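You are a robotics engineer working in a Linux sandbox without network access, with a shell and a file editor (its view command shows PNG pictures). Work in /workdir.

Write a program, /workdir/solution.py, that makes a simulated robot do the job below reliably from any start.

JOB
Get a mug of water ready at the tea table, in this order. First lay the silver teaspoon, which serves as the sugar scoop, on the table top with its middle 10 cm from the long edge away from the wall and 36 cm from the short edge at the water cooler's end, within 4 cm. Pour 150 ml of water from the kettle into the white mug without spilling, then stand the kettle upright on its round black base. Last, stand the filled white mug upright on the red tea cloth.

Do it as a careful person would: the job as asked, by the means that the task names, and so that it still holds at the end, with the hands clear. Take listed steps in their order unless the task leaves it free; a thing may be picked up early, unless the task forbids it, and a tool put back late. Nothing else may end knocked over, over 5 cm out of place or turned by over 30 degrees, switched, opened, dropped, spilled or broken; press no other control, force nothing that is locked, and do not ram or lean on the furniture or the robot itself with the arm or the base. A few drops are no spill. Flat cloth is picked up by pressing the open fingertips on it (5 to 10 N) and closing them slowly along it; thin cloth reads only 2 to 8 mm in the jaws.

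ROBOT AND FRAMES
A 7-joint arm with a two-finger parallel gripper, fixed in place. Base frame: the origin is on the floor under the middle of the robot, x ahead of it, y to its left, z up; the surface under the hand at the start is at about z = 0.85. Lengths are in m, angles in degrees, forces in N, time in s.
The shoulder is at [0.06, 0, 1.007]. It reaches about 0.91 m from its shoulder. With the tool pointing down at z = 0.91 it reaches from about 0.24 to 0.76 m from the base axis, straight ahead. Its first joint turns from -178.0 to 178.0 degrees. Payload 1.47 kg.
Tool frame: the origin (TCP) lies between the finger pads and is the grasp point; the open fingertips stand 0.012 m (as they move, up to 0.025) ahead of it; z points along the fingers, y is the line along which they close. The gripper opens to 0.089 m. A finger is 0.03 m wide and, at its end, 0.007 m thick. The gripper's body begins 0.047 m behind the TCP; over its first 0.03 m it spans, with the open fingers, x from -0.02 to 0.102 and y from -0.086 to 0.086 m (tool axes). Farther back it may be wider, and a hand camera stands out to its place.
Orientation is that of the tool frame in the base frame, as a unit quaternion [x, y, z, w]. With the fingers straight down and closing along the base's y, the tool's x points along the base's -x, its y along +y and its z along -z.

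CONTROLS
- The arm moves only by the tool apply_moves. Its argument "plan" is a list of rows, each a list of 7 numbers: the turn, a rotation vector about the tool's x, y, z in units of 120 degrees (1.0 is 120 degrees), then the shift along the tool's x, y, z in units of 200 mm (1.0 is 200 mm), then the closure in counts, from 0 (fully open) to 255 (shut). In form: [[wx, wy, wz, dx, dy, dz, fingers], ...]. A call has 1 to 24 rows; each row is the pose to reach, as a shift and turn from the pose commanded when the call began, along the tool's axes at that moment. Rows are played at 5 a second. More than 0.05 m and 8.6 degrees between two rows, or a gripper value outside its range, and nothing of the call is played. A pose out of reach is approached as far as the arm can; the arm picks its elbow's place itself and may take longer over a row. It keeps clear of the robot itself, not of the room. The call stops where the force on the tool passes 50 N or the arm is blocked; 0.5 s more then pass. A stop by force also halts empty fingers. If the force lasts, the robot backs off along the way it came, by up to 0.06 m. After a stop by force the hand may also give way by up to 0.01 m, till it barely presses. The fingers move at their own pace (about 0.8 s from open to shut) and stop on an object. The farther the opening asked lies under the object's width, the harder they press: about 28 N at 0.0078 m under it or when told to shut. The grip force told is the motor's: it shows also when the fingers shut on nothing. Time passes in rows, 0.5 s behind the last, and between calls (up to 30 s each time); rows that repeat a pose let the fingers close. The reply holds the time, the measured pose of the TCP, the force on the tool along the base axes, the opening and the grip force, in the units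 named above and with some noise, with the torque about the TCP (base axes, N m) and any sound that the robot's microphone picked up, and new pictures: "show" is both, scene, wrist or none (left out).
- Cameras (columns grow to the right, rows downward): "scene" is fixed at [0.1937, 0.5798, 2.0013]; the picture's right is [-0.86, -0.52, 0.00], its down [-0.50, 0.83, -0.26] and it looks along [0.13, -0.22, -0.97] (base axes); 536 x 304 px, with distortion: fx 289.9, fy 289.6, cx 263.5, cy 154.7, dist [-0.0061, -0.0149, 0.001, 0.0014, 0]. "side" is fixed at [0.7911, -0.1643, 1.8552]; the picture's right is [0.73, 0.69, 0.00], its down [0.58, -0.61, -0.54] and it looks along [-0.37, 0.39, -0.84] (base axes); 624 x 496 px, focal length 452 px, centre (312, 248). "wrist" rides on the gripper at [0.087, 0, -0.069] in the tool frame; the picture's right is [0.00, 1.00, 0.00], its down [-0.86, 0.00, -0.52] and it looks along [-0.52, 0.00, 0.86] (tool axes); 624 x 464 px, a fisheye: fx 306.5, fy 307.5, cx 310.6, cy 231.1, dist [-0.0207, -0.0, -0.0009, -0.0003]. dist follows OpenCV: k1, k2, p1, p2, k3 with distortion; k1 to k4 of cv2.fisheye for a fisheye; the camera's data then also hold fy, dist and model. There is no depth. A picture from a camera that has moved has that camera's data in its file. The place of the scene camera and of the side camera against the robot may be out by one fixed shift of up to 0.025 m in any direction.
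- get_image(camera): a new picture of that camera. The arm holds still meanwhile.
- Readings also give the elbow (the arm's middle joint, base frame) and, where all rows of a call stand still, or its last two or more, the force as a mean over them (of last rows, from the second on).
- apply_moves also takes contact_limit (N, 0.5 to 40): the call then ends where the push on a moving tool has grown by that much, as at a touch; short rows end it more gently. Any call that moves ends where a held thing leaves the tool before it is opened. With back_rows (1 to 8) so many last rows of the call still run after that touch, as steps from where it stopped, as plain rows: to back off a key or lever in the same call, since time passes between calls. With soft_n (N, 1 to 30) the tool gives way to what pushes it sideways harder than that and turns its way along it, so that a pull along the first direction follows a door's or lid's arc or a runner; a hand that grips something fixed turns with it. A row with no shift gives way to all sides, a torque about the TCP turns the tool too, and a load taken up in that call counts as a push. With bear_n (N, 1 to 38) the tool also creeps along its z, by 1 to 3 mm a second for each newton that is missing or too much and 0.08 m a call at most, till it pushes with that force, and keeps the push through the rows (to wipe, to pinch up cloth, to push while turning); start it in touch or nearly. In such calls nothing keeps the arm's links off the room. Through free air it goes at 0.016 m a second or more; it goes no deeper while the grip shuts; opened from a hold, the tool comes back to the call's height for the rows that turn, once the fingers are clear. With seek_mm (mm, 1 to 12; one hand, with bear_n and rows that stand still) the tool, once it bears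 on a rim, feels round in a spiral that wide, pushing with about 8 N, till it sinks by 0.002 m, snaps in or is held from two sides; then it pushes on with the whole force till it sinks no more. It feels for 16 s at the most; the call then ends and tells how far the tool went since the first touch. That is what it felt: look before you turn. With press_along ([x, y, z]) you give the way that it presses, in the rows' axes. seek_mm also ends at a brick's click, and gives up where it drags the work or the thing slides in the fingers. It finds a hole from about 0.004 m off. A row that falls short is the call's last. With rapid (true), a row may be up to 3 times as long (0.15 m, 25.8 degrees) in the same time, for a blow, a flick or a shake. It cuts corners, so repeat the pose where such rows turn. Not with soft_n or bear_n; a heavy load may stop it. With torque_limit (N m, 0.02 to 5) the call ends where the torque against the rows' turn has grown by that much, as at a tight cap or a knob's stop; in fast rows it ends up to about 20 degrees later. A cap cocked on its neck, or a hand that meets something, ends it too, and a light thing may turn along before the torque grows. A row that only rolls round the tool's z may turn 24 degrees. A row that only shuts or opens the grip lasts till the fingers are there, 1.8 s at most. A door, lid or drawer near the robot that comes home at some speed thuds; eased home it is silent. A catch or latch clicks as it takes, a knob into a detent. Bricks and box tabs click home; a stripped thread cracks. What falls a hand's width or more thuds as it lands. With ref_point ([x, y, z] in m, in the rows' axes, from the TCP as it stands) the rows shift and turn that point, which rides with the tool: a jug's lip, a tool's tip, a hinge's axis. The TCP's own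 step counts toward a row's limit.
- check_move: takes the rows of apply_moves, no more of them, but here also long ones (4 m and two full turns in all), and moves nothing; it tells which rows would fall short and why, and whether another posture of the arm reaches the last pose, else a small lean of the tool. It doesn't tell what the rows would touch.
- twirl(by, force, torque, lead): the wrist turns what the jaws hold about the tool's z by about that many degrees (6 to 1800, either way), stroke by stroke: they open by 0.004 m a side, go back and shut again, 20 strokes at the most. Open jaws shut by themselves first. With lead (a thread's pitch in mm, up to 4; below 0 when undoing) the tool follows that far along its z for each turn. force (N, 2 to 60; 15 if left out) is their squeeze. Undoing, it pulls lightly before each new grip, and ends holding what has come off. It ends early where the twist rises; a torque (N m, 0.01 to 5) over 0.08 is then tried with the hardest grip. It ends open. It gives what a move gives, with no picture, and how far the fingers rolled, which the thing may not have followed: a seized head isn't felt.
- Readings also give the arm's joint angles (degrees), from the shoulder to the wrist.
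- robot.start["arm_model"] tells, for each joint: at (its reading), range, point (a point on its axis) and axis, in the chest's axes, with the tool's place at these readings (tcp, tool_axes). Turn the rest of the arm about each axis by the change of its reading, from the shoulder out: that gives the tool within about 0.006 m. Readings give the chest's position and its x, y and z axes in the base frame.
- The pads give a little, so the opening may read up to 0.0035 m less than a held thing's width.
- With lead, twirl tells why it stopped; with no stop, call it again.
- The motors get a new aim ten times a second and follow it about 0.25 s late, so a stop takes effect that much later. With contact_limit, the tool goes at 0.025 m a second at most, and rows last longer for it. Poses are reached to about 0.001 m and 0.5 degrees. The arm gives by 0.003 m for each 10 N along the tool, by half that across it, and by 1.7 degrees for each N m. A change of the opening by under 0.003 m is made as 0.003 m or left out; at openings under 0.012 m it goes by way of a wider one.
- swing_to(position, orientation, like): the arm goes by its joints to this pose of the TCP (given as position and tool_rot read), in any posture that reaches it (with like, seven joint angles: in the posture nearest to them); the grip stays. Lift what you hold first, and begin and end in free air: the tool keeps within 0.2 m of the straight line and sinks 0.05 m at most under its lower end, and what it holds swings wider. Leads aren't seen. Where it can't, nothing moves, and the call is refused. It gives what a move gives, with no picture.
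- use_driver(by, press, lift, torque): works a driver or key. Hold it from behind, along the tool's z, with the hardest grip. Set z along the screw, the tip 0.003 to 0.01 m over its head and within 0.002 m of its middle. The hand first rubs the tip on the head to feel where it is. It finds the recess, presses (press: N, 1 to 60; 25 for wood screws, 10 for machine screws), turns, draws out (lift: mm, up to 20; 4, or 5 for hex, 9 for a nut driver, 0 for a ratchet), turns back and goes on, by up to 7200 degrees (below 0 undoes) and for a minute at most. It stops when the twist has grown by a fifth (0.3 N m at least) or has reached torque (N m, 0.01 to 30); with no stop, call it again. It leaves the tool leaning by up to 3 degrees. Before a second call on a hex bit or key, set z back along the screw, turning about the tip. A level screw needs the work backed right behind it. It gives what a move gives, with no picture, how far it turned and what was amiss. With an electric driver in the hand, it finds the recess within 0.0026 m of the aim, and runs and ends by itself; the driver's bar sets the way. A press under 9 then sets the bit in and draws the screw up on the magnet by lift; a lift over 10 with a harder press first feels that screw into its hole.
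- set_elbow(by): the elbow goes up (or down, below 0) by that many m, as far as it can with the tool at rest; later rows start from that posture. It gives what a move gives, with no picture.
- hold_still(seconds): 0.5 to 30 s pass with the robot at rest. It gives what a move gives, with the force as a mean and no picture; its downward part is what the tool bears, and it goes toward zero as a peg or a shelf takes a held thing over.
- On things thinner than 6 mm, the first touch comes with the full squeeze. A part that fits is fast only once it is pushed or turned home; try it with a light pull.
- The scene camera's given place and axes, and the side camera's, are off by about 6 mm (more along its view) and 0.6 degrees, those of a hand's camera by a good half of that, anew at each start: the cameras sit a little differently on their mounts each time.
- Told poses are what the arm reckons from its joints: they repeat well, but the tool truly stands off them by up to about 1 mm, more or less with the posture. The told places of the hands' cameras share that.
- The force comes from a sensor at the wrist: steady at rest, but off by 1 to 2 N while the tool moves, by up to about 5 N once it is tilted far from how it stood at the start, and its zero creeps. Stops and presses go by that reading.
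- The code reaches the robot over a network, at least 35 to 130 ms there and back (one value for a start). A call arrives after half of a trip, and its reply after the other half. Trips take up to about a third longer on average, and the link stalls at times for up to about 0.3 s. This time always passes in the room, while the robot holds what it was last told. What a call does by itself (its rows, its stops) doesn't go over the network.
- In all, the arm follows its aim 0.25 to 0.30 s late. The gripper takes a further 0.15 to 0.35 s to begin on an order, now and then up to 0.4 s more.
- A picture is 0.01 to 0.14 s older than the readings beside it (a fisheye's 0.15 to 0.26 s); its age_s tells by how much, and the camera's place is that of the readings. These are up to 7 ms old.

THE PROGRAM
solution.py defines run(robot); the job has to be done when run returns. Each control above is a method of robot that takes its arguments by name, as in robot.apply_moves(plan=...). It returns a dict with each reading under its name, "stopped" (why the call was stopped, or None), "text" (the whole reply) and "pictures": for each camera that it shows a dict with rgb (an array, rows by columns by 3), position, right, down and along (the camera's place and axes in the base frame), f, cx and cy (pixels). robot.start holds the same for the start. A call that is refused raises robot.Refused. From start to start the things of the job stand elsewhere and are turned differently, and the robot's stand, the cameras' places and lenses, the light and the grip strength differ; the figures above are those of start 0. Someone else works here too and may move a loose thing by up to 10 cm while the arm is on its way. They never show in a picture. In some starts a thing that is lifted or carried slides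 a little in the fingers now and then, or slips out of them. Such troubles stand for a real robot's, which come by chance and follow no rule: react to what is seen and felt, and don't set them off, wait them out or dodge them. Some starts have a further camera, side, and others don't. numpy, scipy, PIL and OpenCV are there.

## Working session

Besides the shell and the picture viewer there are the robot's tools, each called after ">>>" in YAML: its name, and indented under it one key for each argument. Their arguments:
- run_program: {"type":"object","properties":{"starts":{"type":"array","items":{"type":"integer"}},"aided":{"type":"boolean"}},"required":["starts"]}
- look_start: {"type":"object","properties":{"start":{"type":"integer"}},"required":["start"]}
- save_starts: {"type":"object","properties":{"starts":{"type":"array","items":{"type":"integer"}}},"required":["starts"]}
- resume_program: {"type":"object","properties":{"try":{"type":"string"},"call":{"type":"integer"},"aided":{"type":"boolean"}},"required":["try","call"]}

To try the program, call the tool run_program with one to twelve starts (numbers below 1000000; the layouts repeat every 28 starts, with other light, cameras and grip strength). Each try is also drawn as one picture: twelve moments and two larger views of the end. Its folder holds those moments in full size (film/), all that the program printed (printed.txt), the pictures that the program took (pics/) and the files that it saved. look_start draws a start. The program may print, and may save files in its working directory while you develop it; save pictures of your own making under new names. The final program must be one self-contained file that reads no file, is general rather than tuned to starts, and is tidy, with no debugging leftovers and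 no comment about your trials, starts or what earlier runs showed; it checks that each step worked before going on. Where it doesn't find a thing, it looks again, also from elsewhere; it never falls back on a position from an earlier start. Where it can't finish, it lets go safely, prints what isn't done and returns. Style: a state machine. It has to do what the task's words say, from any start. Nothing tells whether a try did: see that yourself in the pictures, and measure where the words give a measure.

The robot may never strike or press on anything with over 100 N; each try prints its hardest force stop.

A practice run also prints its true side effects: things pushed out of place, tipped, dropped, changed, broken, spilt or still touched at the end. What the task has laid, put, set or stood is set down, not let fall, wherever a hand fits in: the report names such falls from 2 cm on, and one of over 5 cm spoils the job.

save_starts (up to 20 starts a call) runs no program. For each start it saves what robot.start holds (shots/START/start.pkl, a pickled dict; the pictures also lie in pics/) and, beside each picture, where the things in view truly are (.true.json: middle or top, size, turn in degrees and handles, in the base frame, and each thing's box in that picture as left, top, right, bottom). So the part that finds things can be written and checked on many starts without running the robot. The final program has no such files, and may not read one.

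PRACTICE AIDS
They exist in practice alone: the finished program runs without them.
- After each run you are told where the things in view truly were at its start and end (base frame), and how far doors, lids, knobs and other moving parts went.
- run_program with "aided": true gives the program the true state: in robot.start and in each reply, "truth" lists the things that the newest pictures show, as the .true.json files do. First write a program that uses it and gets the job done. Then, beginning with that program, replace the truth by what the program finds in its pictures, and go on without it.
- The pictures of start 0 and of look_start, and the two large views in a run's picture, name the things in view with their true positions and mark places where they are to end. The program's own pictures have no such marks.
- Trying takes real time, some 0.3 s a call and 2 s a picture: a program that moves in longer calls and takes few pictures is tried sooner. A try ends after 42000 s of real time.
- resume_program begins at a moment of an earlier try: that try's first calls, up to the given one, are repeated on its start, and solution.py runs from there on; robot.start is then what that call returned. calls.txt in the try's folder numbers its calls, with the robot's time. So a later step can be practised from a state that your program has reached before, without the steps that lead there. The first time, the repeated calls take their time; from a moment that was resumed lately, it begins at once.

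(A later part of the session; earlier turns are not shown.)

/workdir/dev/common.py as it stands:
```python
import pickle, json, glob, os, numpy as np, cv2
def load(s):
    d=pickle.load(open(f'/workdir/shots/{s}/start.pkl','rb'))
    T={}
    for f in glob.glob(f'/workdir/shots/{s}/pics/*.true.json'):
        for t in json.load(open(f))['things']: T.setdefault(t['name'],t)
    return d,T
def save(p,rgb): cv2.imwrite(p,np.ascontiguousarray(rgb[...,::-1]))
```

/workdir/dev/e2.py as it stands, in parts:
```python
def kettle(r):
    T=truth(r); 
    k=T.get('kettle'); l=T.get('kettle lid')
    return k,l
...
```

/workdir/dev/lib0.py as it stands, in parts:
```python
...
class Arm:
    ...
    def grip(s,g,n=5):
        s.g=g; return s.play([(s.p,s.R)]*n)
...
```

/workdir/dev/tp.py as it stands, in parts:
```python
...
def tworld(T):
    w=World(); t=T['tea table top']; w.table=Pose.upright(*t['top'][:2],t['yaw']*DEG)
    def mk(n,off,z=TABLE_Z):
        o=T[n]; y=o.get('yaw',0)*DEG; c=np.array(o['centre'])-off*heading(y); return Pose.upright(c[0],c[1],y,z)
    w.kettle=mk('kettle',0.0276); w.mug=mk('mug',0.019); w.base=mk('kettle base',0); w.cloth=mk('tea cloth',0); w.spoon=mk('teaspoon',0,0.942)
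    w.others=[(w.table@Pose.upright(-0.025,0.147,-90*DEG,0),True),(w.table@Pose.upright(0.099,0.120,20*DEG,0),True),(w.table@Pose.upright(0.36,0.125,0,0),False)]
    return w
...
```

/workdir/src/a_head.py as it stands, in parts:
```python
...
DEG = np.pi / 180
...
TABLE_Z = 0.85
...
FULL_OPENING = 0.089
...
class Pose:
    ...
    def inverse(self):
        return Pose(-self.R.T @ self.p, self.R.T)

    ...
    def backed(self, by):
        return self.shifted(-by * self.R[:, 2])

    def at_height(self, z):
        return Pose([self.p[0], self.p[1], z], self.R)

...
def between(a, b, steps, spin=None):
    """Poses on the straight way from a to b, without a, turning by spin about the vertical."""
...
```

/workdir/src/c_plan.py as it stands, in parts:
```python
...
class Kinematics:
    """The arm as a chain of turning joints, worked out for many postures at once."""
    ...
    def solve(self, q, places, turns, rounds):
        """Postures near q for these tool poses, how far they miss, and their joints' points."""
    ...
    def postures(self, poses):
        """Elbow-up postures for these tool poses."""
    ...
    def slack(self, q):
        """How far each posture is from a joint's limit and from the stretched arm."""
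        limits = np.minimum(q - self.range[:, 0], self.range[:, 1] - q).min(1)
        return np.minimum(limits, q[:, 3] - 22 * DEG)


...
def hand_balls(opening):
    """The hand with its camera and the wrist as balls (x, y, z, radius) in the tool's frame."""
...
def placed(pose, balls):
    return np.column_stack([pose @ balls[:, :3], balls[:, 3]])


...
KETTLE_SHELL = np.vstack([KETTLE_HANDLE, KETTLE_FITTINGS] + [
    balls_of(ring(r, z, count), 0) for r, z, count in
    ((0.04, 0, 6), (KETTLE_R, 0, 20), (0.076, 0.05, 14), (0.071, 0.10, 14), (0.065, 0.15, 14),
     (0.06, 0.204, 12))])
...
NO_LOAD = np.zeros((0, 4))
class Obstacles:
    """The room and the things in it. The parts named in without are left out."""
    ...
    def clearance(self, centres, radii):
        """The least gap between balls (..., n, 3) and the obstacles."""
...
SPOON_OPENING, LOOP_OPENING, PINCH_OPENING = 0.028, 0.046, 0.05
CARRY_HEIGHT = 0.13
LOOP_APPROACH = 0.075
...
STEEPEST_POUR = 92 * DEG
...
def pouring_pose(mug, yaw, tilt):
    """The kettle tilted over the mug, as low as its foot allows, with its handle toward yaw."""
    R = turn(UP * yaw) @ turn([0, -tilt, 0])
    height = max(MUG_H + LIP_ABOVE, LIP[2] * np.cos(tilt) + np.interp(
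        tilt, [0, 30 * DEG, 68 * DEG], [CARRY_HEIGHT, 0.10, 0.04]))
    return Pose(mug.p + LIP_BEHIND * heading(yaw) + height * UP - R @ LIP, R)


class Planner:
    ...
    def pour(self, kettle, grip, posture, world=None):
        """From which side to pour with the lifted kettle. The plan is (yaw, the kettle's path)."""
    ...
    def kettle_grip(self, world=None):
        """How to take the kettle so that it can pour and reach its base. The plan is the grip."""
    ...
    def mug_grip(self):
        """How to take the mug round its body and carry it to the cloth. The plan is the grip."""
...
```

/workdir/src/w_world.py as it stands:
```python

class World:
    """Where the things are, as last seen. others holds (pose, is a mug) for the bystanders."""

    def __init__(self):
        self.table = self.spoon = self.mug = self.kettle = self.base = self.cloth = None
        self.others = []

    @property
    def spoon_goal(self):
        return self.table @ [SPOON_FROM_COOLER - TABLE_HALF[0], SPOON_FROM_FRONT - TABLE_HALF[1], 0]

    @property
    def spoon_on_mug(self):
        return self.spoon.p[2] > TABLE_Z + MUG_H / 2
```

```bash
cd /workdir; cat dev/e4.py dev/calib.py; cat runs/006_start0/printed.txt | head -120; ls runs/006_start0 runs/006_start0/pics
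```

```text
def kpose(r):
    T=truth(r); k=T['kettle']; l=T['kettle lid']
    y=-unit(l['axis'])
    d=np.array(l['centre'])-np.array(k['centre']); d-=y*(d@y); 
    A=frame(d,y); loc=frame([-0.0276,0,0.101],[0,1,0]); R=A@loc.T
    if (np.array(l['pivot'])-l['centre'])@R[:,0]<0:
        A=frame(d,-y); R=A@loc.T
    return np.array(l['centre'])-R@[0,0,0.199],R
LIP=np.array([-0.082,0,0.196])
def inhand(a,tag):
    c,K=kpose(a.last); p,R=a.meas()
    G=K.T@R; tcp=K.T@(p-c)
    print(tag,'tcp in kettle',np.round(tcp*1000),'rot',np.round(Rot.from_matrix(a.G0@G.T).as_rotvec(degrees=True),1),'tilt',np.round(np.degrees(np.arccos(K[2,2])),1),'lip',np.round(c+K@LIP,3),'lid',truth(a.last)['kettle lid']['now'])
    return tcp,G
def run(robot):
    a=Arm(robot); T=truth(robot.start)
    sp=T['teaspoon']; d=flat(np.radians(sp['yaw'])); c=np.array(sp['centre'])
    R=frame(-UP,-d); a.grip(170,3); a.swing(c+UP*0.12,R); a.line(c+UP*0.05); a.line(c+UP*0.015,step=0.01,contact_limit=4); a.grip(255); a.st('spoon'); a.pic('wrist','spoon')
    a.line(c+UP*0.08,step=0.015); g=np.array([0.339,0.339,0.93]); a.line(g,step=0.02); a.line(g-UP*0.04); a.line(g-UP*0.07,step=0.003,contact_limit=2); a.st('spoon down'); print(a.last['position'],truth(a.last).get('teaspoon'))
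    a.grip(170); a.line(g+UP*0.2); a.grip(120,2)
    k=T['kettle']; h=flat(np.radians(k['yaw'])); c=np.array(k['centre'])-0.0276*h; c[2]=0.85
    K=frame(UP,h); tilt=np.radians(30)
    a.G0=rot([0,-np.radians(3),0])@frame([0,-np.cos(tilt),-np.sin(tilt)],UP); R=K@a.G0; z=R[:,2]; g=c+K@[0.119,0,0.138]
    a.swing(g-0.10*z+UP*0.03,R,like=[4,21,29,102,49,81,-120]); a.line(g-0.06*z); a.last=robot.hold_still(seconds=2); a.st('pre',1); a.pic('side')
    a.line(g,step=0.01,contact_limit=5); a.st('at')
    a.grip(255,8); a.st('grip'); inhand(a,'grip'); a.pic('wrist','grip')
    a.line(g+UP*0.03,step=0.003,hold=3); a.st('lift'); inhand(a,'lift')
    a.line(g+UP*0.13,step=0.008,hold=3); a.st('lift'); tcp,G=inhand(a,'lift'); a.pic('wrist','lift'); a.pic('side')
    mug=np.array(T['mug']['centre'])-0.019*flat(np.radians(T['mug']['yaw'])); mug[2]=0.945
    f=flat(np.radians(-30))
    def pose(th,up,back):
        K=rot(np.cross(UP,f)*np.radians(th))@frame(UP,-f)
        return mug+UP*up-f*back+K@(tcp-LIP),K@G
    a.line(*pose(0,0.21,0.03),step=0.012,turn=3,hold=3); a.st('over',1); tcp,G=inhand(a,'over')
    a.line(*pose(20,0.15,0.03),step=0.012,turn=3,hold=3); a.st('20',1); tcp,G=inhand(a,'20')
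    a.line(*pose(40,0.09,0.02),step=0.012,turn=3,hold=3); a.st('40',1); tcp,G=inhand(a,'40')
    a.line(*pose(50,0.06,0.012),step=0.012,turn=2,hold=3); a.st('50',1); tcp,G=inhand(a,'50'); a.pic('wrist','50');a.pic('side')
    for i in range(8): a.last=robot.hold_still(seconds=8); a.st('still')
    w0=a.last['mean force'][2]
    for th in np.arange(54,95,1.0):
        a.line(*pose(th,max(0.025,0.06-(th-50)*0.002),0.012),hold=8); a.st('th %.0f'%th)
        extra=[l for l in a.last['text'].split('\n') if 'sound' in l or 'hear' in l]
        if extra: print(extra)
        if th%6==0: inhand(a,'')
        if a.last['mean force'][2]-w0>1.3: break
    a.pic('wrist','pour');a.pic('side');a.pic('scene')
    for i in range(4): a.last=robot.hold_still(seconds=2); a.st('still')
    print(a.last['text'])
    a.line(*pose(50,0.06,0.012),step=0.012,turn=2,hold=3)
    for i in range(2): a.last=robot.hold_still(seconds=4); a.st('still')
    inhand(a,'back'); print(truth(a.last)['mug'])
    a.dump()
from common import *; from cam import *
import copy
from scipy.optimize import least_squares
from scipy.spatial.transform import Rotation as Rot
def feats(c):
    g=cv2.cvtColor(c.rgb,cv2.COLOR_RGB2GRAY)
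    m=np.zeros(g.shape,np.uint8); cv2.circle(m,(int(c.c[0]),int(c.c[1])),305,255,-1); m[385:]=0
    m[255:,60:230]=0; m[255:,390:570]=0
    g=cv2.createCLAHE(3,(6,6)).apply(g)
    k,d=cv2.SIFT_create(2500,contrastThreshold=0.012,enable_precise_upscale=True).detectAndCompute(g,m)
    return c.ray(np.array([x.pt for x in k]))@c.R,np.sqrt(d/d.sum(1,keepdims=True))
def calibrate(cams,verbose=True):
    F=[feats(c) for c in cams]; A=[];B=[];I=[];J=[]
    for i in range(len(cams)):
        for j in range(i):
            if np.linalg.norm(cams[i].p-cams[j].p)<0.03: continue
            M=cv2.BFMatcher().knnMatch(F[i][1],F[j][1],2)
            for m,n in M:
                if m.distance<0.8*n.distance: A.append(F[i][0][m.queryIdx]);B.append(F[j][0][m.trainIdx]);I.append(i);J.append(j)
    A,B,I,J=map(np.array,(A,B,I,J)); Rs=np.array([c.R for c in cams]); Ps=np.array([c.p for c in cams])
    def res(x,k):
        D=Rot.from_rotvec(x[3:]).as_matrix(); R=Rs@D; P=Ps+Rs@x[:3]
        a=np.einsum('nij,nj->ni',R[I[k]],A[k]); b=np.einsum('nij,nj->ni',R[J[k]],B[k]); t=P[J[k]]-P[I[k]]
        na=np.cross(t,a); nb=np.cross(t,b)
        return 306*np.sum(na*b,1)/np.sqrt(np.sum(na*na,1)+np.sum(nb*nb,1))
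    x=np.zeros(6); k=np.abs(res(x,slice(None)))<12
    for sc in (3,1,0.4):
        s=least_squares(lambda x:np.r_[res(x,k),x[:3]/0.004*0.3,x[3:]/0.006*0.3],x,loss='cauchy',f_scale=sc,x_scale=0.003); x=s.x
    r=res(x,k)
    if verbose: print(len(A),k.sum(),(np.abs(r)<1).sum(),'med',np.median(np.abs(r)).round(2),'t',np.round(x[:3]*1000,1),'r',np.round(np.degrees(x[3:]),2),'sd',np.round(np.sqrt(np.diag(np.linalg.inv(s.jac.T@s.jac)))*0.4*np.r_[[1000]*3,[57]*3],2))
    return x
def fix(c,x):
    c=copy.copy(c); c.p=c.p+c.R@x[:3]; c.R=c.R@Rot.from_rotvec(x[3:]).as_matrix(); return c
if __name__=='__main__':
    L=pickle.load(open('../runs/003_start0/log.pkl','rb'))
    C={t:Cam(r['pictures'][c]) for t,c,r in L}; C['s']=Cam(load(0)[0]['pictures']['wrist'])
    x=calibrate(list(C.values()))
    calibrate([C[k] for k in ['s','top','k0','k90','mtop']]); calibrate([C[k] for k in ['s','ktop','k45','base','m0']])
    np.save('x0.npy',x)
    L=pickle.load(open('../runs/005_start0/log.pkl','rb'))
    pre=[fix(Cam(r['pictures'][c]),x) for t,c,r in L if t=='pre']
    h=np.array([-1,-1,0])/2**.5; n=np.array([1,-1,0])/2**.5; Z=np.array([0,0,1.])
    k=np.array([0.4397,0.5315,0.85])
    ims=[c.plane(k,h,Z,-0.1,0.16,-0.02,0.24,0.0005) for c in [pre[0],fix(C['k90'],x),fix(C['k0'],x)]]
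    m=np.array([0.461,0.240,0.85])
    ims2=[fix(C['ktop'],x).plane(k+[0,0,0.199],h,n,-0.1,0.16,-0.13,0.13,0.0005),fix(C['mtop2'],x).plane(m+[0,0,0.095],h,n,-0.13,0.13,-0.13,0.13,0.0005),fix(C['base'],x).plane([0.284,0.694,0.873],h,n,-0.13,0.13,-0.13,0.13,0.0005)]
    save('sheet.png',np.vstack([np.hstack(ims),np.hstack(ims2)]))
spoon t 10.5 dp [ 0.2 -0.5  0. ] dR [0.1 0.1 0. ] F [0.01, -0.09, 0.07] M [0.02, 0.0, 0.01] op 0.0068 27.5
STOP stopped in row 7: the force on the tool changed by as much as was asked; the commanded pose now lies on the row's line, as far along as the tool got
spoon down t 17.9 dp [0. 0. 0.] dR [0. 0. 0.] F [-0.2, 0.0, 0.5] M [-0.01, -0.01, 0.01] op 0.0068 27.3
[0.3391, 0.3394, 0.8748] {'name': 'teaspoon', 'centre': [0.339, 0.339, 0.86], 'size': [0.14, 0.029, 0.014], 'yaw': -136.0, 'tilt': 3, 'foot_top_z': [0.851, 0.869], 'handles': [[0.352, 0.353, 0.859]]}
pre t 30.8 dp [-0.1 -0.5  0. ] dR [-0.3  0.1  0.1] F [0.12, 0.19, -0.01] M [-0.02, 0.01, 0.04] op 0.0468 0.1 q [   0   23   34   98   46   83 -114]
at t 33.9 dp [-0.6  0.3  0. ] dR [-0.3  0.1  0.1] F [0.0, 0.3, 0.0] M [-0.03, -0.01, 0.02] op 0.0468 0.1
grip t 36.7 dp [-0.2  0.2  0.2] dR [-0.4  0.3  0. ] F [1.13, 1.3, 0.01] M [-0.19, 0.1, -0.01] op 0.0228 27.5
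grip tcp in kettle [119.  -1. 138.] rot [-0.1  0.4 -0. ] tilt 0.0 lip [0.498 0.589 1.046] lid -0.0
lift t 41.0 dp [-0.3  0.3  0.3] dR [-0.5  0.   0. ] F [0.09, 0.17, -12.62] M [-0.9, 0.99, 0.03] op 0.0232 28.0
lift tcp in kettle [119.  -1. 138.] rot [ 1.4 -0.8 -2.1] tilt 2.0 lip [0.502 0.586 1.072] lid -0.0
lift t 44.8 dp [ 0.   0.2 -0.2] dR [-0.1  0.3 -0. ] F [0.13, 0.22, -12.37] M [-0.91, 0.98, 0.03] op 0.0232 28.2
lift tcp in kettle [118.  -1. 137.] rot [ 1.8 -1.4 -2.4] tilt 2.3 lip [0.503 0.584 1.171] lid -0.0
over t 52.6 dp [ 0.  -0.1  0. ] dR [-0.   0.1  0. ] F [-0.1, 0.23, -12.51] M [0.62, 1.16, -0.03] op 0.024 27.5 q [ 11 -67  42 158  91  42 -63]
over tcp in kettle [118.  -1. 138.] rot [ 3.4 -2.4 -4.4] tilt 2.1 lip [0.434 0.251 1.15 ] lid -0.0
20 t 55.3 dp [ 0.3 -0.3  0.2] dR [0.  0.2 0. ] F [-0.23, 0.23, -12.47] M [0.46, 0.86, -0.01] op 0.024 28.2 q [ 14 -62  33 158  96  48 -59]
20 tcp in kettle [119.  -0. 138.] rot [ 3.8 -2.3 -4.8] tilt 20.0 lip [0.436 0.255 1.095] lid -0.0
40 t 57.9 dp [-0.2  0.4 -0.9] dR [-0.3 -0.  -0.2] F [-0.12, 0.11, -12.52] M [0.22, 0.51, -0.02] op 0.0228 27.7 q [ 13 -54  23 157  98  56 -55]
40 tcp in kettle [119.   0. 140.] rot [ 3.5  0.2 -4.9] tilt 37.3 lip [0.446 0.248 1.042] lid -0.0
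50 t 60.5 dp [-0.2  0.5 -0.4] dR [-0.1  0.1 -0. ] F [-0.18, 0.11, -12.51] M [0.07, 0.2, -0.02] op 0.0228 27.8 q [ 13 -46  15 156  98  63 -53]
50 tcp in kettle [119.  -1. 139.] rot [ 3.8  0.3 -5.2] tilt 49.9 lip [0.451 0.245 1.005] lid -0.0
still t 69.3 dp [-0.2  0.6 -0.4] dR [-0.1  0.1 -0. ] F [-0.17, 0.05, -12.39] M [0.07, 0.2, -0.03] op 0.0228 27.6
still t 77.9 dp [-0.2  0.6 -0.4] dR [-0.1  0.1 -0. ] F [-0.03, 0.02, -12.35] M [0.06, 0.21, 0.0] op 0.0228 27.7
still t 86.4 dp [-0.2  0.6 -0.4] dR [-0.1  0.1 -0. ] F [0.08, 0.1, -12.33] M [0.05, 0.21, -0.01] op 0.0228 27.6
still t 95.0 dp [-0.2  0.6 -0.4] dR [-0.1  0.1 -0. ] F [0.13, 0.2, -12.26] M [0.04, 0.22, 0.02] op 0.0228 27.7
still t 103.6 dp [-0.2  0.6 -0.4] dR [-0.1  0.1 -0. ] F [0.17, 0.17, -12.23] M [0.05, 0.22, 0.03] op 0.0228 27.6
still t 112.2 dp [-0.2  0.6 -0.4] dR [-0.1  0.1 -0. ] F [0.17, 0.14, -12.17] M [0.04, 0.22, 0.03] op 0.0228 27.3
still t 120.7 dp [-0.2  0.6 -0.4] dR [-0.1  0.1 -0. ] F [0.12, 0.15, -12.19] M [0.03, 0.22, 0.02] op 0.0228 27.9
still t 129.3 dp [-0.2  0.6 -0.4] dR [-0.1  0.1 -0. ] F [0.14, 0.18, -12.27] M [0.07, 0.21, 0.02] op 0.0228 28.0
th 54 t 131.7 dp [-0.7  0.4  0. ] dR [-0.2  0.1  0.1] F [0.17, 0.21, -12.39] M [0.0, 0.12, 0.02] op 0.0228 27.4
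 tcp in kettle [119.  -1. 140.] rot [ 3.7  0.9 -5. ] tilt 53.4 lip [0.451 0.247 0.998] lid -0.0
th 55 t 134.1 dp [-0.7  0.4 -0.8] dR [-0.1  0.   0.1] F [0.19, 0.21, -12.5] M [0.0, 0.1, 0.02] op 0.0228 28.4
th 56 t 136.5 dp [-0.7  0.5 -0.6] dR [-0.2  0.1 -0. ] F [0.16, 0.13, -12.47] M [-0.01, 0.07, 0.02] op 0.0228 27.9
th 57 t 138.9 dp [-0.6  0.6 -0.1] dR [-0.2  0.2  0. ] F [0.12, 0.14, -12.32] M [-0.04, 0.04, 0.01] op 0.0228 28.0
th 58 t 141.4 dp [-0.5  0.7  0.1] dR [-0.2  0.  -0. ] F [0.16, 0.19, -12.55] M [-0.02, 0.02, 0.03] op 0.0228 27.6
th 59 t 143.8 dp [-0.4  0.5  0. ] dR [-0.1  0.2 -0.1] F [0.12, 0.15, -12.49] M [-0.07, -0.01, 0.01] op 0.0228 27.8
th 60 t 146.2 dp [-0.6  0.9  0.1] dR [-0.3 -0.1 -0. ] F [0.15, 0.23, -12.41] M [-0.07, -0.03, 0.02] op 0.0228 28.0
 tcp in kettle [119.  -1. 139.] rot [ 3.9  0.9 -4.9] tilt 59.2 lip [0.452 0.246 0.987] lid -0.0
th 61 t 148.6 dp [-0.5  0.4 -0.2] dR [-0.1  0.  -0. ] F [0.07, 0.12, -12.29] M [-0.12, -0.05, 0.01] op 0.0228 28.4
th 62 t 151.0 dp [-0.7  0.6 -0. ] dR [-0.3  0.2 -0. ] F [0.34, 0.11, -12.36] M [-0.12, -0.08, 0.03] op 0.0228 28.2
th 63 t 153.4 dp [-1.1  0.9 -0.1] dR [-0.4  0.1  0. ] F [0.22, 0.12, -12.44] M [-0.12, -0.1, 0.03] op 0.0228 27.7
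th 64 t 155.8 dp [-0.4  1.1  0.1] dR [-0.1  0.1 -0. ] F [0.31, 0.19, -12.33] M [-0.16, -0.12, 0.02] op 0.0228 28.2
th 65 t 158.2 dp [-0.5  0.5 -0.1] dR [-0.1 -0.1  0. ] F [0.31, 0.14, -12.51] M [-0.11, -0.15, 0.04] op 0.0228 28.0
th 66 t 160.7 dp [-0.2  0.9 -0.3] dR [-0.1 -0.1 -0. ] F [0.23, 0.13, -12.66] M [-0.12, -0.17, 0.01] op 0.0228 28.2
 tcp in kettle [118.  -0. 140.] rot [ 3.9  0.8 -5. ] tilt 65.4 lip [0.452 0.247 0.974] lid -0.0
th 67 t 163.1 dp [-0.6  0.7  0.3] dR [-0.3  0.2  0. ] F [0.2, 0.02, -12.63] M [-0.14, -0.2, 0.03] op 0.0228 27.9
th 68 t 165.5 dp [-0.1  0.9 -0. ] dR [-0.4 -0.   0. ] F [0.37, 0.18, -12.55] M [-0.18, -0.21, 0.05] op 0.0228 27.9
th 69 t 167.9 dp [-0.3  0.3 -0. ] dR [-0.3 -0.2  0. ] F [0.39, 0.11, -12.4] M [-0.18, -0.23, 0.04] op 0.0228 28.0
th 70 t 170.3 dp [-0.8  0.7  0. ] dR [-0.1  0.1  0.1] F [0.21, 0.17, -12.34] M [-0.23, -0.26, 0.03] op 0.0228 28.4
th 71 t 172.7 dp [-0.2  0.8  0.5] dR [-0.3 -0.2  0.1] F [0.18, 0.17, -12.42] M [-0.22, -0.28, -0.01] op 0.0228 27.9
th 72 t 175.1 dp [-0.9  1.2  0.3] dR [-0.1 -0.   0.1] F [0.24, 0.11, -12.29] M [-0.24, -0.31, 0.02] op 0.0228 28.1
 tcp in kettle [118.  -0. 138.] rot [ 3.9  0.3 -5. ] tilt 72.0 lip [0.452 0.248 0.971] lid -0.0
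th 73 t 177.5 dp [-0.4  1.5  0.4] dR [-0.3  0.2  0.1] F [0.29, 0.24, -12.42] M [-0.24, -0.34, 0.03] op 0.0228 28.1
th 74 t 179.9 dp [-0.8  0.7  0.1] dR [-0.2  0.1  0.1] F [0.27, 0.17, -12.5] M [-0.26, -0.35, 0.02] op 0.0228 27.9
th 75 t 182.3 dp [-0.5  1.1 -0.2] dR [-0.  -0.1  0.1] F [0.24, 0.03, -12.43] M [-0.26, -0.36, 0.02] op 0.0224 28.4
th 76 t 185.6 dp [-0.6  0.4  0.5] dR [-0.2  0.1  0.1] F [0.31, 0.05, -12.37] M [-0.27, -0.38, 0.04] op 0.0224 28.0
th 77 t 188.0 dp [-0.2  0.5  0.8] dR [-0.1 -0.1  0.1] F [0.2, 0.05, -12.55] M [-0.26, -0.41, 0.01] op 0.0224 27.9
th 78 t 190.4 dp [-0.6  0.8  0.6] dR [-0.4  0.   0.1] F [0.4, -0.01, -12.35] M [-0.26, -0.44, 0.05] op 0.0224 27.7
 tcp in kettle [118.  -2. 139.] rot [ 7.2  1.  -2.3] tilt 76.9 lip [0.458 0.255 0.972] lid -0.0
th 79 t 192.8 dp [-1.   0.4  1. ] dR [-0.1  0.1  0.2] F [0.36, 0.01, -12.24] M [-0.27, -0.45, 0.04] op 0.0224 27.5
th 80 t 195.2 dp [-0.6  0.6  0.7] dR [-0.4  0.1  0.3] F [0.21, 0.01, -11.93] M [-0.29, -0.46, 0.02] op 0.0224 28.3
th 81 t 197.6 dp [-0.5  0.5  1.1] dR [-0.1 -0.1  0.2] F [0.31, 0.03, -11.58] M [-0.32, -0.47, 0.03] op 0.0224 27.5
th 82 t 200.0 dp [-0.6  1.6  1.2] dR [-0.3 -0.2  0.2] F [0.22, 0.09, -11.47] M [-0.3, -0.49, 0.02] op 0.0228 27.8
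th 83 t 202.4 dp [-1.1  0.9  1.3] dR [-0.2 -0.   0.2] F [0.22, 0.18, -11.26] M [-0.31, -0.49, 0.02] op 0.0228 27.9
th 84 t 204.8 dp [-0.3  1.   1.6] dR [-0.5 -0.1  0.2] F [0.32, 0.14, -11.1] M [-0.28, -0.51, 0.04] op 0.0228 27.9
 tcp in kettle [118.  -2. 139.] rot [ 7.3  0.8 -2.6] tilt 82.9 lip [0.458 0.254 0.973] lid -0.0
th 85 t 207.3 dp [-0.8  0.7  1.3] dR [-0.3  0.   0.3] F [0.36, 0.09, -10.78] M [-0.31, -0.52, 0.04] op 0.0228 27.8
still t 210.1 dp [-0.8  0.7  1.3] dR [-0.3  0.   0.3] F [0.35, 0.09, -10.61] M [-0.31, -0.52, 0.02] op 0.0228 27.7
still t 212.7 dp [-0.8  0.7  1.3] dR [-0.1  0.   0.3] F [0.35, 0.05, -10.51] M [-0.32, -0.51, 0.03] op 0.0228 28.0
still t 215.3 dp [-0.8  0.7  1.3] dR [-0.1  0.   0.3] F [0.35, 0.03, -10.48] M [-0.3, -0.51, 0.04] op 0.0228 27.4
still t 217.8 dp [-0.8  0.7  1.3] dR [-0.1  0.   0.3] F [0.36, 0.04, -10.51] M [-0.3, -0.52, 0.05] op 0.0228 28.6
time: 217.8
position: [0.3863, 0.2849, 1.1661]
tool_rot: [-0.683, -0.006, -0.045, 0.729]
contact_force: [0.4, 0.0, -10.5]
mean force: [0.36, 0.04, -10.51]
moment: [-0.3, -0.52, 0.05]
opening: 0.0228
gripper_force: 28.6
joint angles: [9.5, -26.7, -0.3, 146.5, 99.4, 81.2, -35.0]
elbow: [-0.023, -0.014, 1.2919]
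chest position: [-0.0, 0.0001, 1.0069]
chest axes: [[1.0, 0.0, -0.0001], [0.0, 1.0, -0.0001], [0.0001, 0.0001, 1.0]]
still t 227.2 dp [-0.8  0.6  0.7] dR [-0.3 -0.  -0.1] F [0.21, 0.02, -10.52] M [0.09, 0.16, 0.03] op 0.0224 28.2
still t 231.8 dp [-0.8  0.6  0.7] dR [-0.3 -0.  -0.1] F [0.13, 0.01, -10.55] M [0.09, 0.16, 0.02] op 0.0224 28.5
back tcp in kettle [118.  -2. 140.] rot [ 7.2  0.7 -2.7] tilt 49.2 lip [0.456 0.255 1.008] lid -0.0
{'name': 'mug', 'centre': [0.669, 0.364, 0.897], 'size': [0.116, 0.078, 0.095], 'yaw': -25.0, 'tilt': 0, 'foot_top_z': [0.85, 0.945], 'handles': [[0.717, 0.341, 0.905]]}
runs/006_start0:
calls.txt
film
film.png
log.pkl
pics
printed.txt
solution.py

runs/006_start0/pics:
000_scene.json
000_scene.png
000_side.json
000_side.png
000_wrist.json
000_wrist.png
008_wrist.json
008_wrist.png
022_side.json
022_side.png
026_wrist.json
026_wrist.png
030_wrist.json
030_wrist.png
031_side.json
031_side.png
039_wrist.json
039_wrist.png
040_side.json
040_side.png
097_wrist.json
097_wrist.png
098_side.json
098_side.png
099_scene.json
099_scene.png
```

View /workdir/start0/pics/000_side.png

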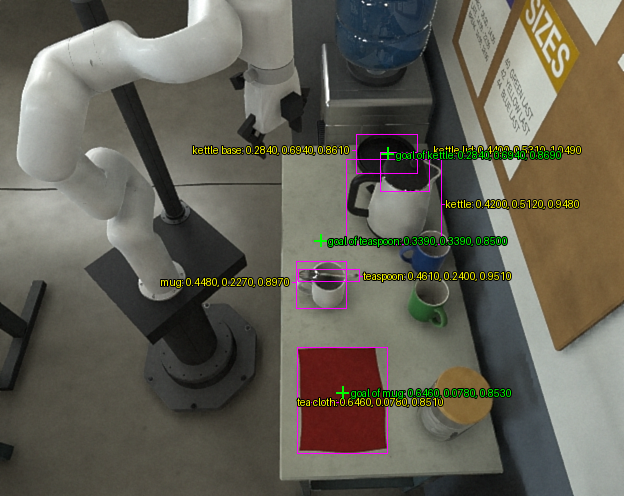

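View /workdir/start0/pics/000_scene.png

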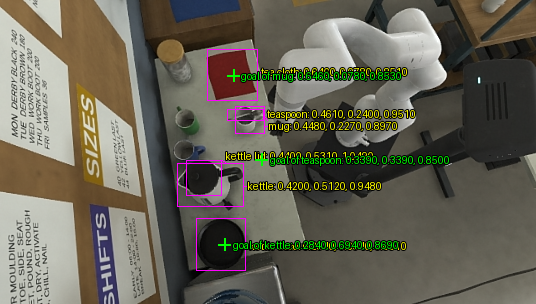

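View /workdir/start0/pics/000_wrist.png

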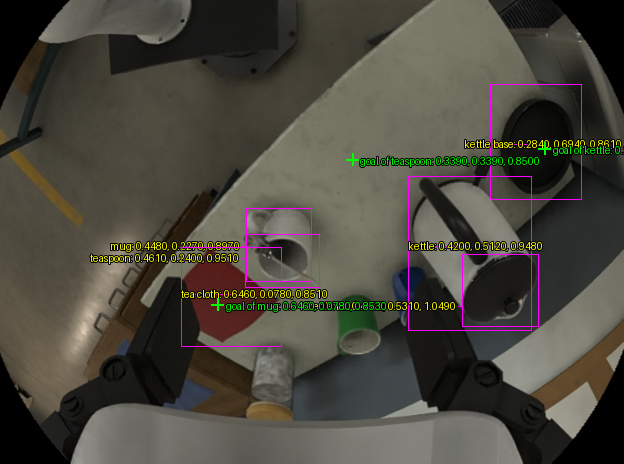

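```bash
cd /workdir/dev; cat > tdbg.py <<'EOF'
from tp import *
def explain(P,path,opening,obs,posture=None,load=NO_LOAD):
    kin=P.kin
    q=kin.postures([path[0]]) if posture is None else posture[None]
    balls=np.vstack([hand_balls(opening),load]); radii=np.r_[balls[:,3],0.055,0.055,0.06]; nh=len(hand_balls(opening))
    for i,a in enumerate(path):
        p,R=a.p[None],a.R[None]
        q,miss,j=kin.solve(q,p,R,5); wr,el=j[:,5:6],j[:,3:4]
        fo=wr+np.array([0,.3,.6])[:,None]*(el-wr)
        c=np.hstack([p[:,None]+balls[:,:3]@R.transpose(0,2,1),fo])
        own=np.linalg.norm((c[:,:-3]-kin.shoulder)[...,:2],axis=-1).min(1)
        g=np.array([obs.clearance(c[0,k:k+1],radii[k:k+1]) for k in range(len(radii))]); k=g.argmin()
        print(i,'clear %.3f ball %d/%d %s at %s own %.3f miss %.4f slack %.2f'%(g[k],k,nh,np.round(balls[k],3) if k<len(balls) else 'arm',np.round(obs.to_table@c[0,k],3),own[0]-.14,miss[0],kin.slack(q)[0]),np.round(q[0]/DEG).astype(int))
if __name__=='__main__':
    s=int(sys.argv[1]); d,T=load(s); w=tworld(T); P=Planner(Kinematics(d),w)
    print(np.round(P.kin.range/DEG))
    kg=P.kettle_grip(); grip=kg.plan; l=w.kettle.at_height(TABLE_Z+CARRY_HEIGHT); taken=w.kettle@grip
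    explain(P,[taken.backed(LOOP_APPROACH),taken]+between(taken,l@grip,3),LOOP_OPENING,Obstacles(w,('kettle',)))
    po=P.pour(l,grip,kg.posture); yaw,way=po.plan
    explain(P,[a@grip for a in way+[pouring_pose(w.mug,yaw,t) for t in np.linspace(0,STEEPEST_POUR,11)]],0.024,Obstacles(w,('kettle','mug')),kg.posture,placed(grip.inverse(),KETTLE_SHELL))
    g=P.mug_grip().plan
    explain(P,[(w.mug@g).backed(d) for d in (.1,.05,0)],FULL_OPENING,Obstacles(w,('mug',)))
EOF
python3 tdbg.py 0; python3 - <<'EOF'
import sys; sys.path.insert(0,'/workdir/dev')
from tp import *
for s in range(28):
    d,T=load(s); w=tworld(T); I=w.table.inverse()
    f=lambda a:'(%.3f %.3f %4.0f)'%(*(I@a).p[:2],(I@a).yaw/DEG)
    print(s,'kettle',f(w.kettle),'base',f(w.base),'mug',f(w.mug),'spoon',f(w.spoon),'robot',np.round((I@[0.06,0,1])[:2],2))
EOF
```

```text
[[-175.  175.]
 [-116.  118.]
 [-175.  175.]
 [  -3.  181.]
 [-175.  175.]
 [ -95.  178.]
 [-175.  175.]]
0 clear 0.130 ball 14/28 [ 0.    -0.026 -0.07   0.025] at [-0.05  -0.058  0.229] own 0.340 miss 0.0000 slack 1.07 [  29   17    1   95   49   89 -114]
1 clear 0.117 ball 3/28 [ 0.     0.    -0.17   0.045] at [-0.031 -0.031  0.243] own 0.341 miss 0.0000 slack 1.04 [  34   17    4  103   51   79 -115]
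2 clear 0.154 ball 16/28 [ 0.    -0.014 -0.13   0.038] at [-0.062 -0.047  0.262] own 0.341 miss 0.0000 slack 1.11 [  33   15    4   99   50   83 -111]
3 clear 0.185 ball 23/28 [ 0.     0.045 -0.033  0.018] at [-0.138  0.009  0.243] own 0.341 miss 0.0000 slack 1.19 [  33   13    4   95   50   87 -107]
4 clear 0.207 ball 24/28 [ 0.     0.05  -0.062  0.016] at [-0.116  0.015  0.304] own 0.341 miss 0.0000 slack 1.18 [  33   13    3   89   50   91 -102]
0 clear 0.050 ball 56/28 [-0.141  0.172  0.03   0.   ] at [-0.088  0.107  0.13 ] own 0.331 miss 0.0000 slack 1.31 [  34    5    3   99   52   85 -100]
1 clear 0.051 ball 57/28 [-0.129  0.189  0.043  0.   ] at [-0.089  0.106  0.13 ] own 0.317 miss 0.0000 slack 1.29 [ 35  -1   3 107  54  78 -97]
2 clear 0.053 ball 57/28 [-0.129  0.189  0.043  0.   ] at [-0.075  0.086  0.13 ] own 0.299 miss 0.0000 slack 1.17 [ 36  -7   3 114  55  71 -94]
3 clear 0.055 ball 58/28 [-0.115  0.2    0.06   0.   ] at [-0.077  0.084  0.13 ] own 0.268 miss 0.0000 slack 1.06 [ 38 -13   3 120  57  64 -89]
4 clear 0.059 ball 59/28 [-0.1    0.204  0.078  0.   ] at [-0.081  0.08   0.13 ] own 0.240 miss 0.0000 slack 0.97 [ 39 -17   4 126  57  57 -85]
5 clear 0.065 ball 59/28 [-0.1    0.204  0.078  0.   ] at [-0.065  0.061  0.13 ] own 0.214 miss 0.0000 slack 0.89 [ 41 -22   5 130  58  50 -79]
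6 clear 0.070 ball 59/28 [-0.1    0.204  0.078  0.   ] at [-0.05   0.042  0.13 ] own 0.192 miss 0.0000 slack 0.82 [ 43 -25   7 134  57  43 -73]
7 clear 0.073 ball 60/28 [-0.086  0.2    0.098  0.   ] at [-0.054  0.038  0.13 ] own 0.172 miss 0.0000 slack 0.76 [ 44 -28   9 137  56  36 -65]
8 clear 0.067 ball 57/28 [-0.129  0.189  0.043  0.   ] at [-0.01  -0.046  0.13 ] own 0.157 miss 0.0000 slack 0.72 [ 45 -30  11 140  53  29 -57]
9 clear 0.060 ball 58/28 [-0.115  0.2    0.06   0.   ] at [-0.002 -0.043  0.13 ] own 0.145 miss 0.0000 slack 0.68 [ 44 -32  14 142  49  24 -47]
10 clear 0.052 ball 58/28 [-0.115  0.2    0.06   0.   ] at [ 0.007 -0.066  0.13 ] own 0.137 miss 0.0000 slack 0.65 [ 42 -33  18 144  43  20 -35]
11 clear 0.045 ball 58/28 [-0.115  0.2    0.06   0.   ] at [ 0.015 -0.088  0.13 ] own 0.133 miss 0.0000 slack 0.62 [ 38 -35  22 145  36  17 -23]
12 clear 0.039 ball 59/28 [-0.1    0.204  0.078  0.   ] at [ 0.024 -0.086  0.13 ] own 0.133 miss 0.0000 slack 0.61 [ 33 -36  27 146  30  17 -11]
13 clear 0.029 ball 58/28 [-0.115  0.2    0.06   0.   ] at [ 0.029 -0.132  0.13 ] own 0.135 miss 0.0000 slack 0.61 [ 28 -38  31 146  24  17   0]
14 clear 0.029 ball 58/28 [-0.115  0.2    0.06   0.   ] at [ 0.029 -0.132  0.13 ] own 0.135 miss 0.0000 slack 0.60 [ 30 -38  30 147  20  17   2]
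15 clear 0.051 ball 58/28 [-0.115  0.2    0.06   0.   ] at [-0.002 -0.132  0.122] own 0.129 miss 0.0000 slack 0.64 [ 37 -37  22 145  23  18   4]
16 clear 0.078 ball 58/28 [-0.115  0.2    0.06   0.   ] at [-0.033 -0.132  0.114] own 0.124 miss 0.0000 slack 0.65 [ 45 -36  14 144  28  18   4]
17 clear 0.098 ball 76/28 [-0.061  0.199  0.048  0.   ] at [-0.036 -0.108  0.149] own 0.119 miss 0.0000 slack 0.66 [ 54 -36   5 143  33  17   3]
18 clear 0.107 ball 90/28 [-0.022  0.192  0.017  0.   ] at [-0.03  -0.108  0.176] own 0.117 miss 0.0000 slack 0.64 [ 63 -37  -4 145  40  15  -1]
19 clear 0.098 ball 38/28 [ 0.047  0.188 -0.037  0.011] at [ 0.024 -0.108  0.213] own 0.119 miss 0.0000 slack 0.61 [ 73 -39 -15 146  49  12  -7]
20 clear 0.065 ball 38/28 [ 0.047  0.188 -0.037  0.011] at [ 0.024 -0.108  0.176] own 0.124 miss 0.0001 slack 0.58 [ 85 -43 -28 148  57   8 -15]
21 clear 0.031 ball 38/28 [ 0.047  0.188 -0.037  0.011] at [ 0.025 -0.108  0.136] own 0.135 miss 0.0001 slack 0.54 [ 96 -51 -40 150  64   4 -24]
22 clear 0.020 ball 38/28 [ 0.047  0.188 -0.037  0.011] at [ 0.026 -0.108  0.12 ] own 0.149 miss 0.0001 slack 0.55 [ 99 -58 -48 150  64   6 -25]
23 clear 0.020 ball 38/28 [ 0.047  0.188 -0.037  0.011] at [ 0.027 -0.108  0.122] own 0.165 miss 0.0001 slack 0.57 [ 98 -63 -52 148  63  10 -22]
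24 clear 0.019 ball 38/28 [ 0.047  0.188 -0.037  0.011] at [ 0.029 -0.108  0.123] own 0.183 miss 0.0001 slack 0.60 [ 98 -67 -57 146  62  14 -19]
0 clear 0.068 ball 6/28 [-0.009 -0.049  0.005  0.007] at [ 0.007 -0.117  0.168] own 0.310 miss 0.0000 slack 1.24 [ 31  -2   0 110   0  72 -14]
1 clear 0.039 ball 17/28 [-0.009  0.049  0.005  0.007] at [ 0.106 -0.117  0.118] own 0.310 miss 0.0000 slack 1.13 [ 31   0   0 116   0  64 -14]
2 clear 0.017 ball 0/28 [ 0.087  0.    -0.069  0.024] at [ 0.057 -0.021  0.142] own 0.310 miss 0.0000 slack 1.04 [ 31   2   0 122   0  56 -14]
0 kettle (-0.165 0.082  -90) base (-0.390 0.087  -85) mug (0.057 -0.108  -90) spoon (0.057 -0.109  -90) robot [-0.06 -0.56]
1 kettle (-0.110 0.119  -90) base (-0.365 0.020  -16) mug (0.111 -0.071  -90) spoon (0.111 -0.071  -90) robot [-0.11 -0.56]
2 kettle (-0.110 0.038  -90) base (-0.358 -0.133 -112) mug (0.112 -0.152  -90) spoon (0.112 -0.153  -90) robot [-0.06 -0.51]
3 kettle (-0.161 0.081  -90) base (-0.373 0.001  114) mug (0.060 -0.109  -90) spoon (0.061 -0.110  -90) robot [-0.06 -0.61]
4 kettle (-0.110 0.120  -90) base (-0.367 0.112  -39) mug (0.111 -0.069  -90) spoon (0.111 -0.070  -90) robot [-0.06 -0.56]
5 kettle (-0.110 0.122  -90) base (-0.351 0.035  145) mug (0.111 -0.068  -90) spoon (0.112 -0.069  -90) robot [-0.06 -0.56]
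6 kettle (-0.142 0.081  -90) base (-0.362 0.115  -94) mug (0.079 -0.110  -90) spoon (0.079 -0.110  -90) robot [-0.06 -0.61]
7 kettle (-0.156 0.081  -90) base (-0.363 0.045    0) mug (0.065 -0.108  -90) spoon (0.065 -0.109  -90) robot [-0.11 -0.61]
8 kettle (-0.110 0.050  -90) base (-0.354 -0.094   41) mug (0.111 -0.140  -90) spoon (0.111 -0.141  -90) robot [-0.06 -0.51]
9 kettle (-0.110 0.041  -90) base (-0.366 -0.069 -108) mug (0.112 -0.149  -90) spoon (0.112 -0.150  -90) robot [-0.06 -0.56]
10 kettle (-0.141 0.081  -90) base (-0.346 0.136   98) mug (0.080 -0.109  -90) spoon (0.080 -0.110  -90) robot [-0.01 -0.56]
11 kettle (-0.148 0.081  -90) base (-0.356 0.102   -6) mug (0.074 -0.110  -90) spoon (0.074 -0.110  -90) robot [-0.01 -0.56]
12 kettle (-0.145 0.082  -90) base (-0.359 0.153  -98) mug (0.075 -0.108  -90) spoon (0.076 -0.110  -90) robot [-0.06 -0.56]
13 kettle (-0.181 0.069   90) base (-0.380 0.086   79) mug (0.062 -0.109  -90) spoon (0.062 -0.110  -90) robot [-0.06 -0.51]
14 kettle (-0.175 0.081  -90) base (-0.383 0.006   86) mug (0.045 -0.108  -90) spoon (0.045 -0.109  -90) robot [-0.06 -0.56]
15 kettle (-0.194 -0.063   86) base (-0.387 -0.074    3) mug (0.035 -0.109  -90) spoon (0.035 -0.110  -90) robot [-0.01 -0.56]
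16 kettle (-0.358 0.119    3) base (-0.366 -0.082  168) mug (0.055 -0.108  -90) spoon (0.055 -0.109  -90) robot [-0.11 -0.61]
17 kettle (-0.155 0.081  -90) base (-0.392 0.035  -88) mug (0.066 -0.109  -90) spoon (0.066 -0.110  -90) robot [-0.11 -0.56]
18 kettle (-0.110 0.040  -90) base (-0.385 -0.049  -10) mug (0.111 -0.150  -90) spoon (0.111 -0.151  -90) robot [-0.06 -0.51]
19 kettle (-0.180 0.081  -90) base (-0.383 -0.057   -7) mug (0.041 -0.108  -90) spoon (0.041 -0.109  -90) robot [-0.06 -0.56]
20 kettle (-0.110 0.045  -90) base (-0.368 -0.055  145) mug (0.111 -0.146  -90) spoon (0.111 -0.146  -90) robot [-0.11 -0.56]
21 kettle (-0.139 0.081  -90) base (-0.361 -0.037 -146) mug (0.082 -0.108  -90) spoon (0.082 -0.109  -90) robot [-0.11 -0.61]
22 kettle (-0.110 0.124  -90) base (-0.351 0.084 -146) mug (0.111 -0.067  -90) spoon (0.111 -0.067  -90) robot [-0.06 -0.61]
23 kettle (-0.177 0.081  -90) base (-0.384 0.037  -81) mug (0.043 -0.109  -90) spoon (0.043 -0.110  -90) robot [-0.06 -0.56]
24 kettle (-0.110 0.112  -90) base (-0.356 -0.040 -132) mug (0.112 -0.079  -90) spoon (0.112 -0.079  -90) robot [-0.06 -0.56]
25 kettle (-0.110 0.051  -90) base (-0.364 -0.006   91) mug (0.111 -0.139  -90) spoon (0.112 -0.140  -90) robot [-0.11 -0.56]
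26 kettle (-0.188 -0.079   -9) base (-0.391 0.045    0) mug (0.039 -0.109  -90) spoon (0.039 -0.110  -90) robot [-0.01 -0.56]
27 kettle (-0.175 0.081  -90) base (-0.383 0.045    0) mug (0.046 -0.109  -90) spoon (0.047 -0.110  -90) robot [-0.01 -0.56]
```

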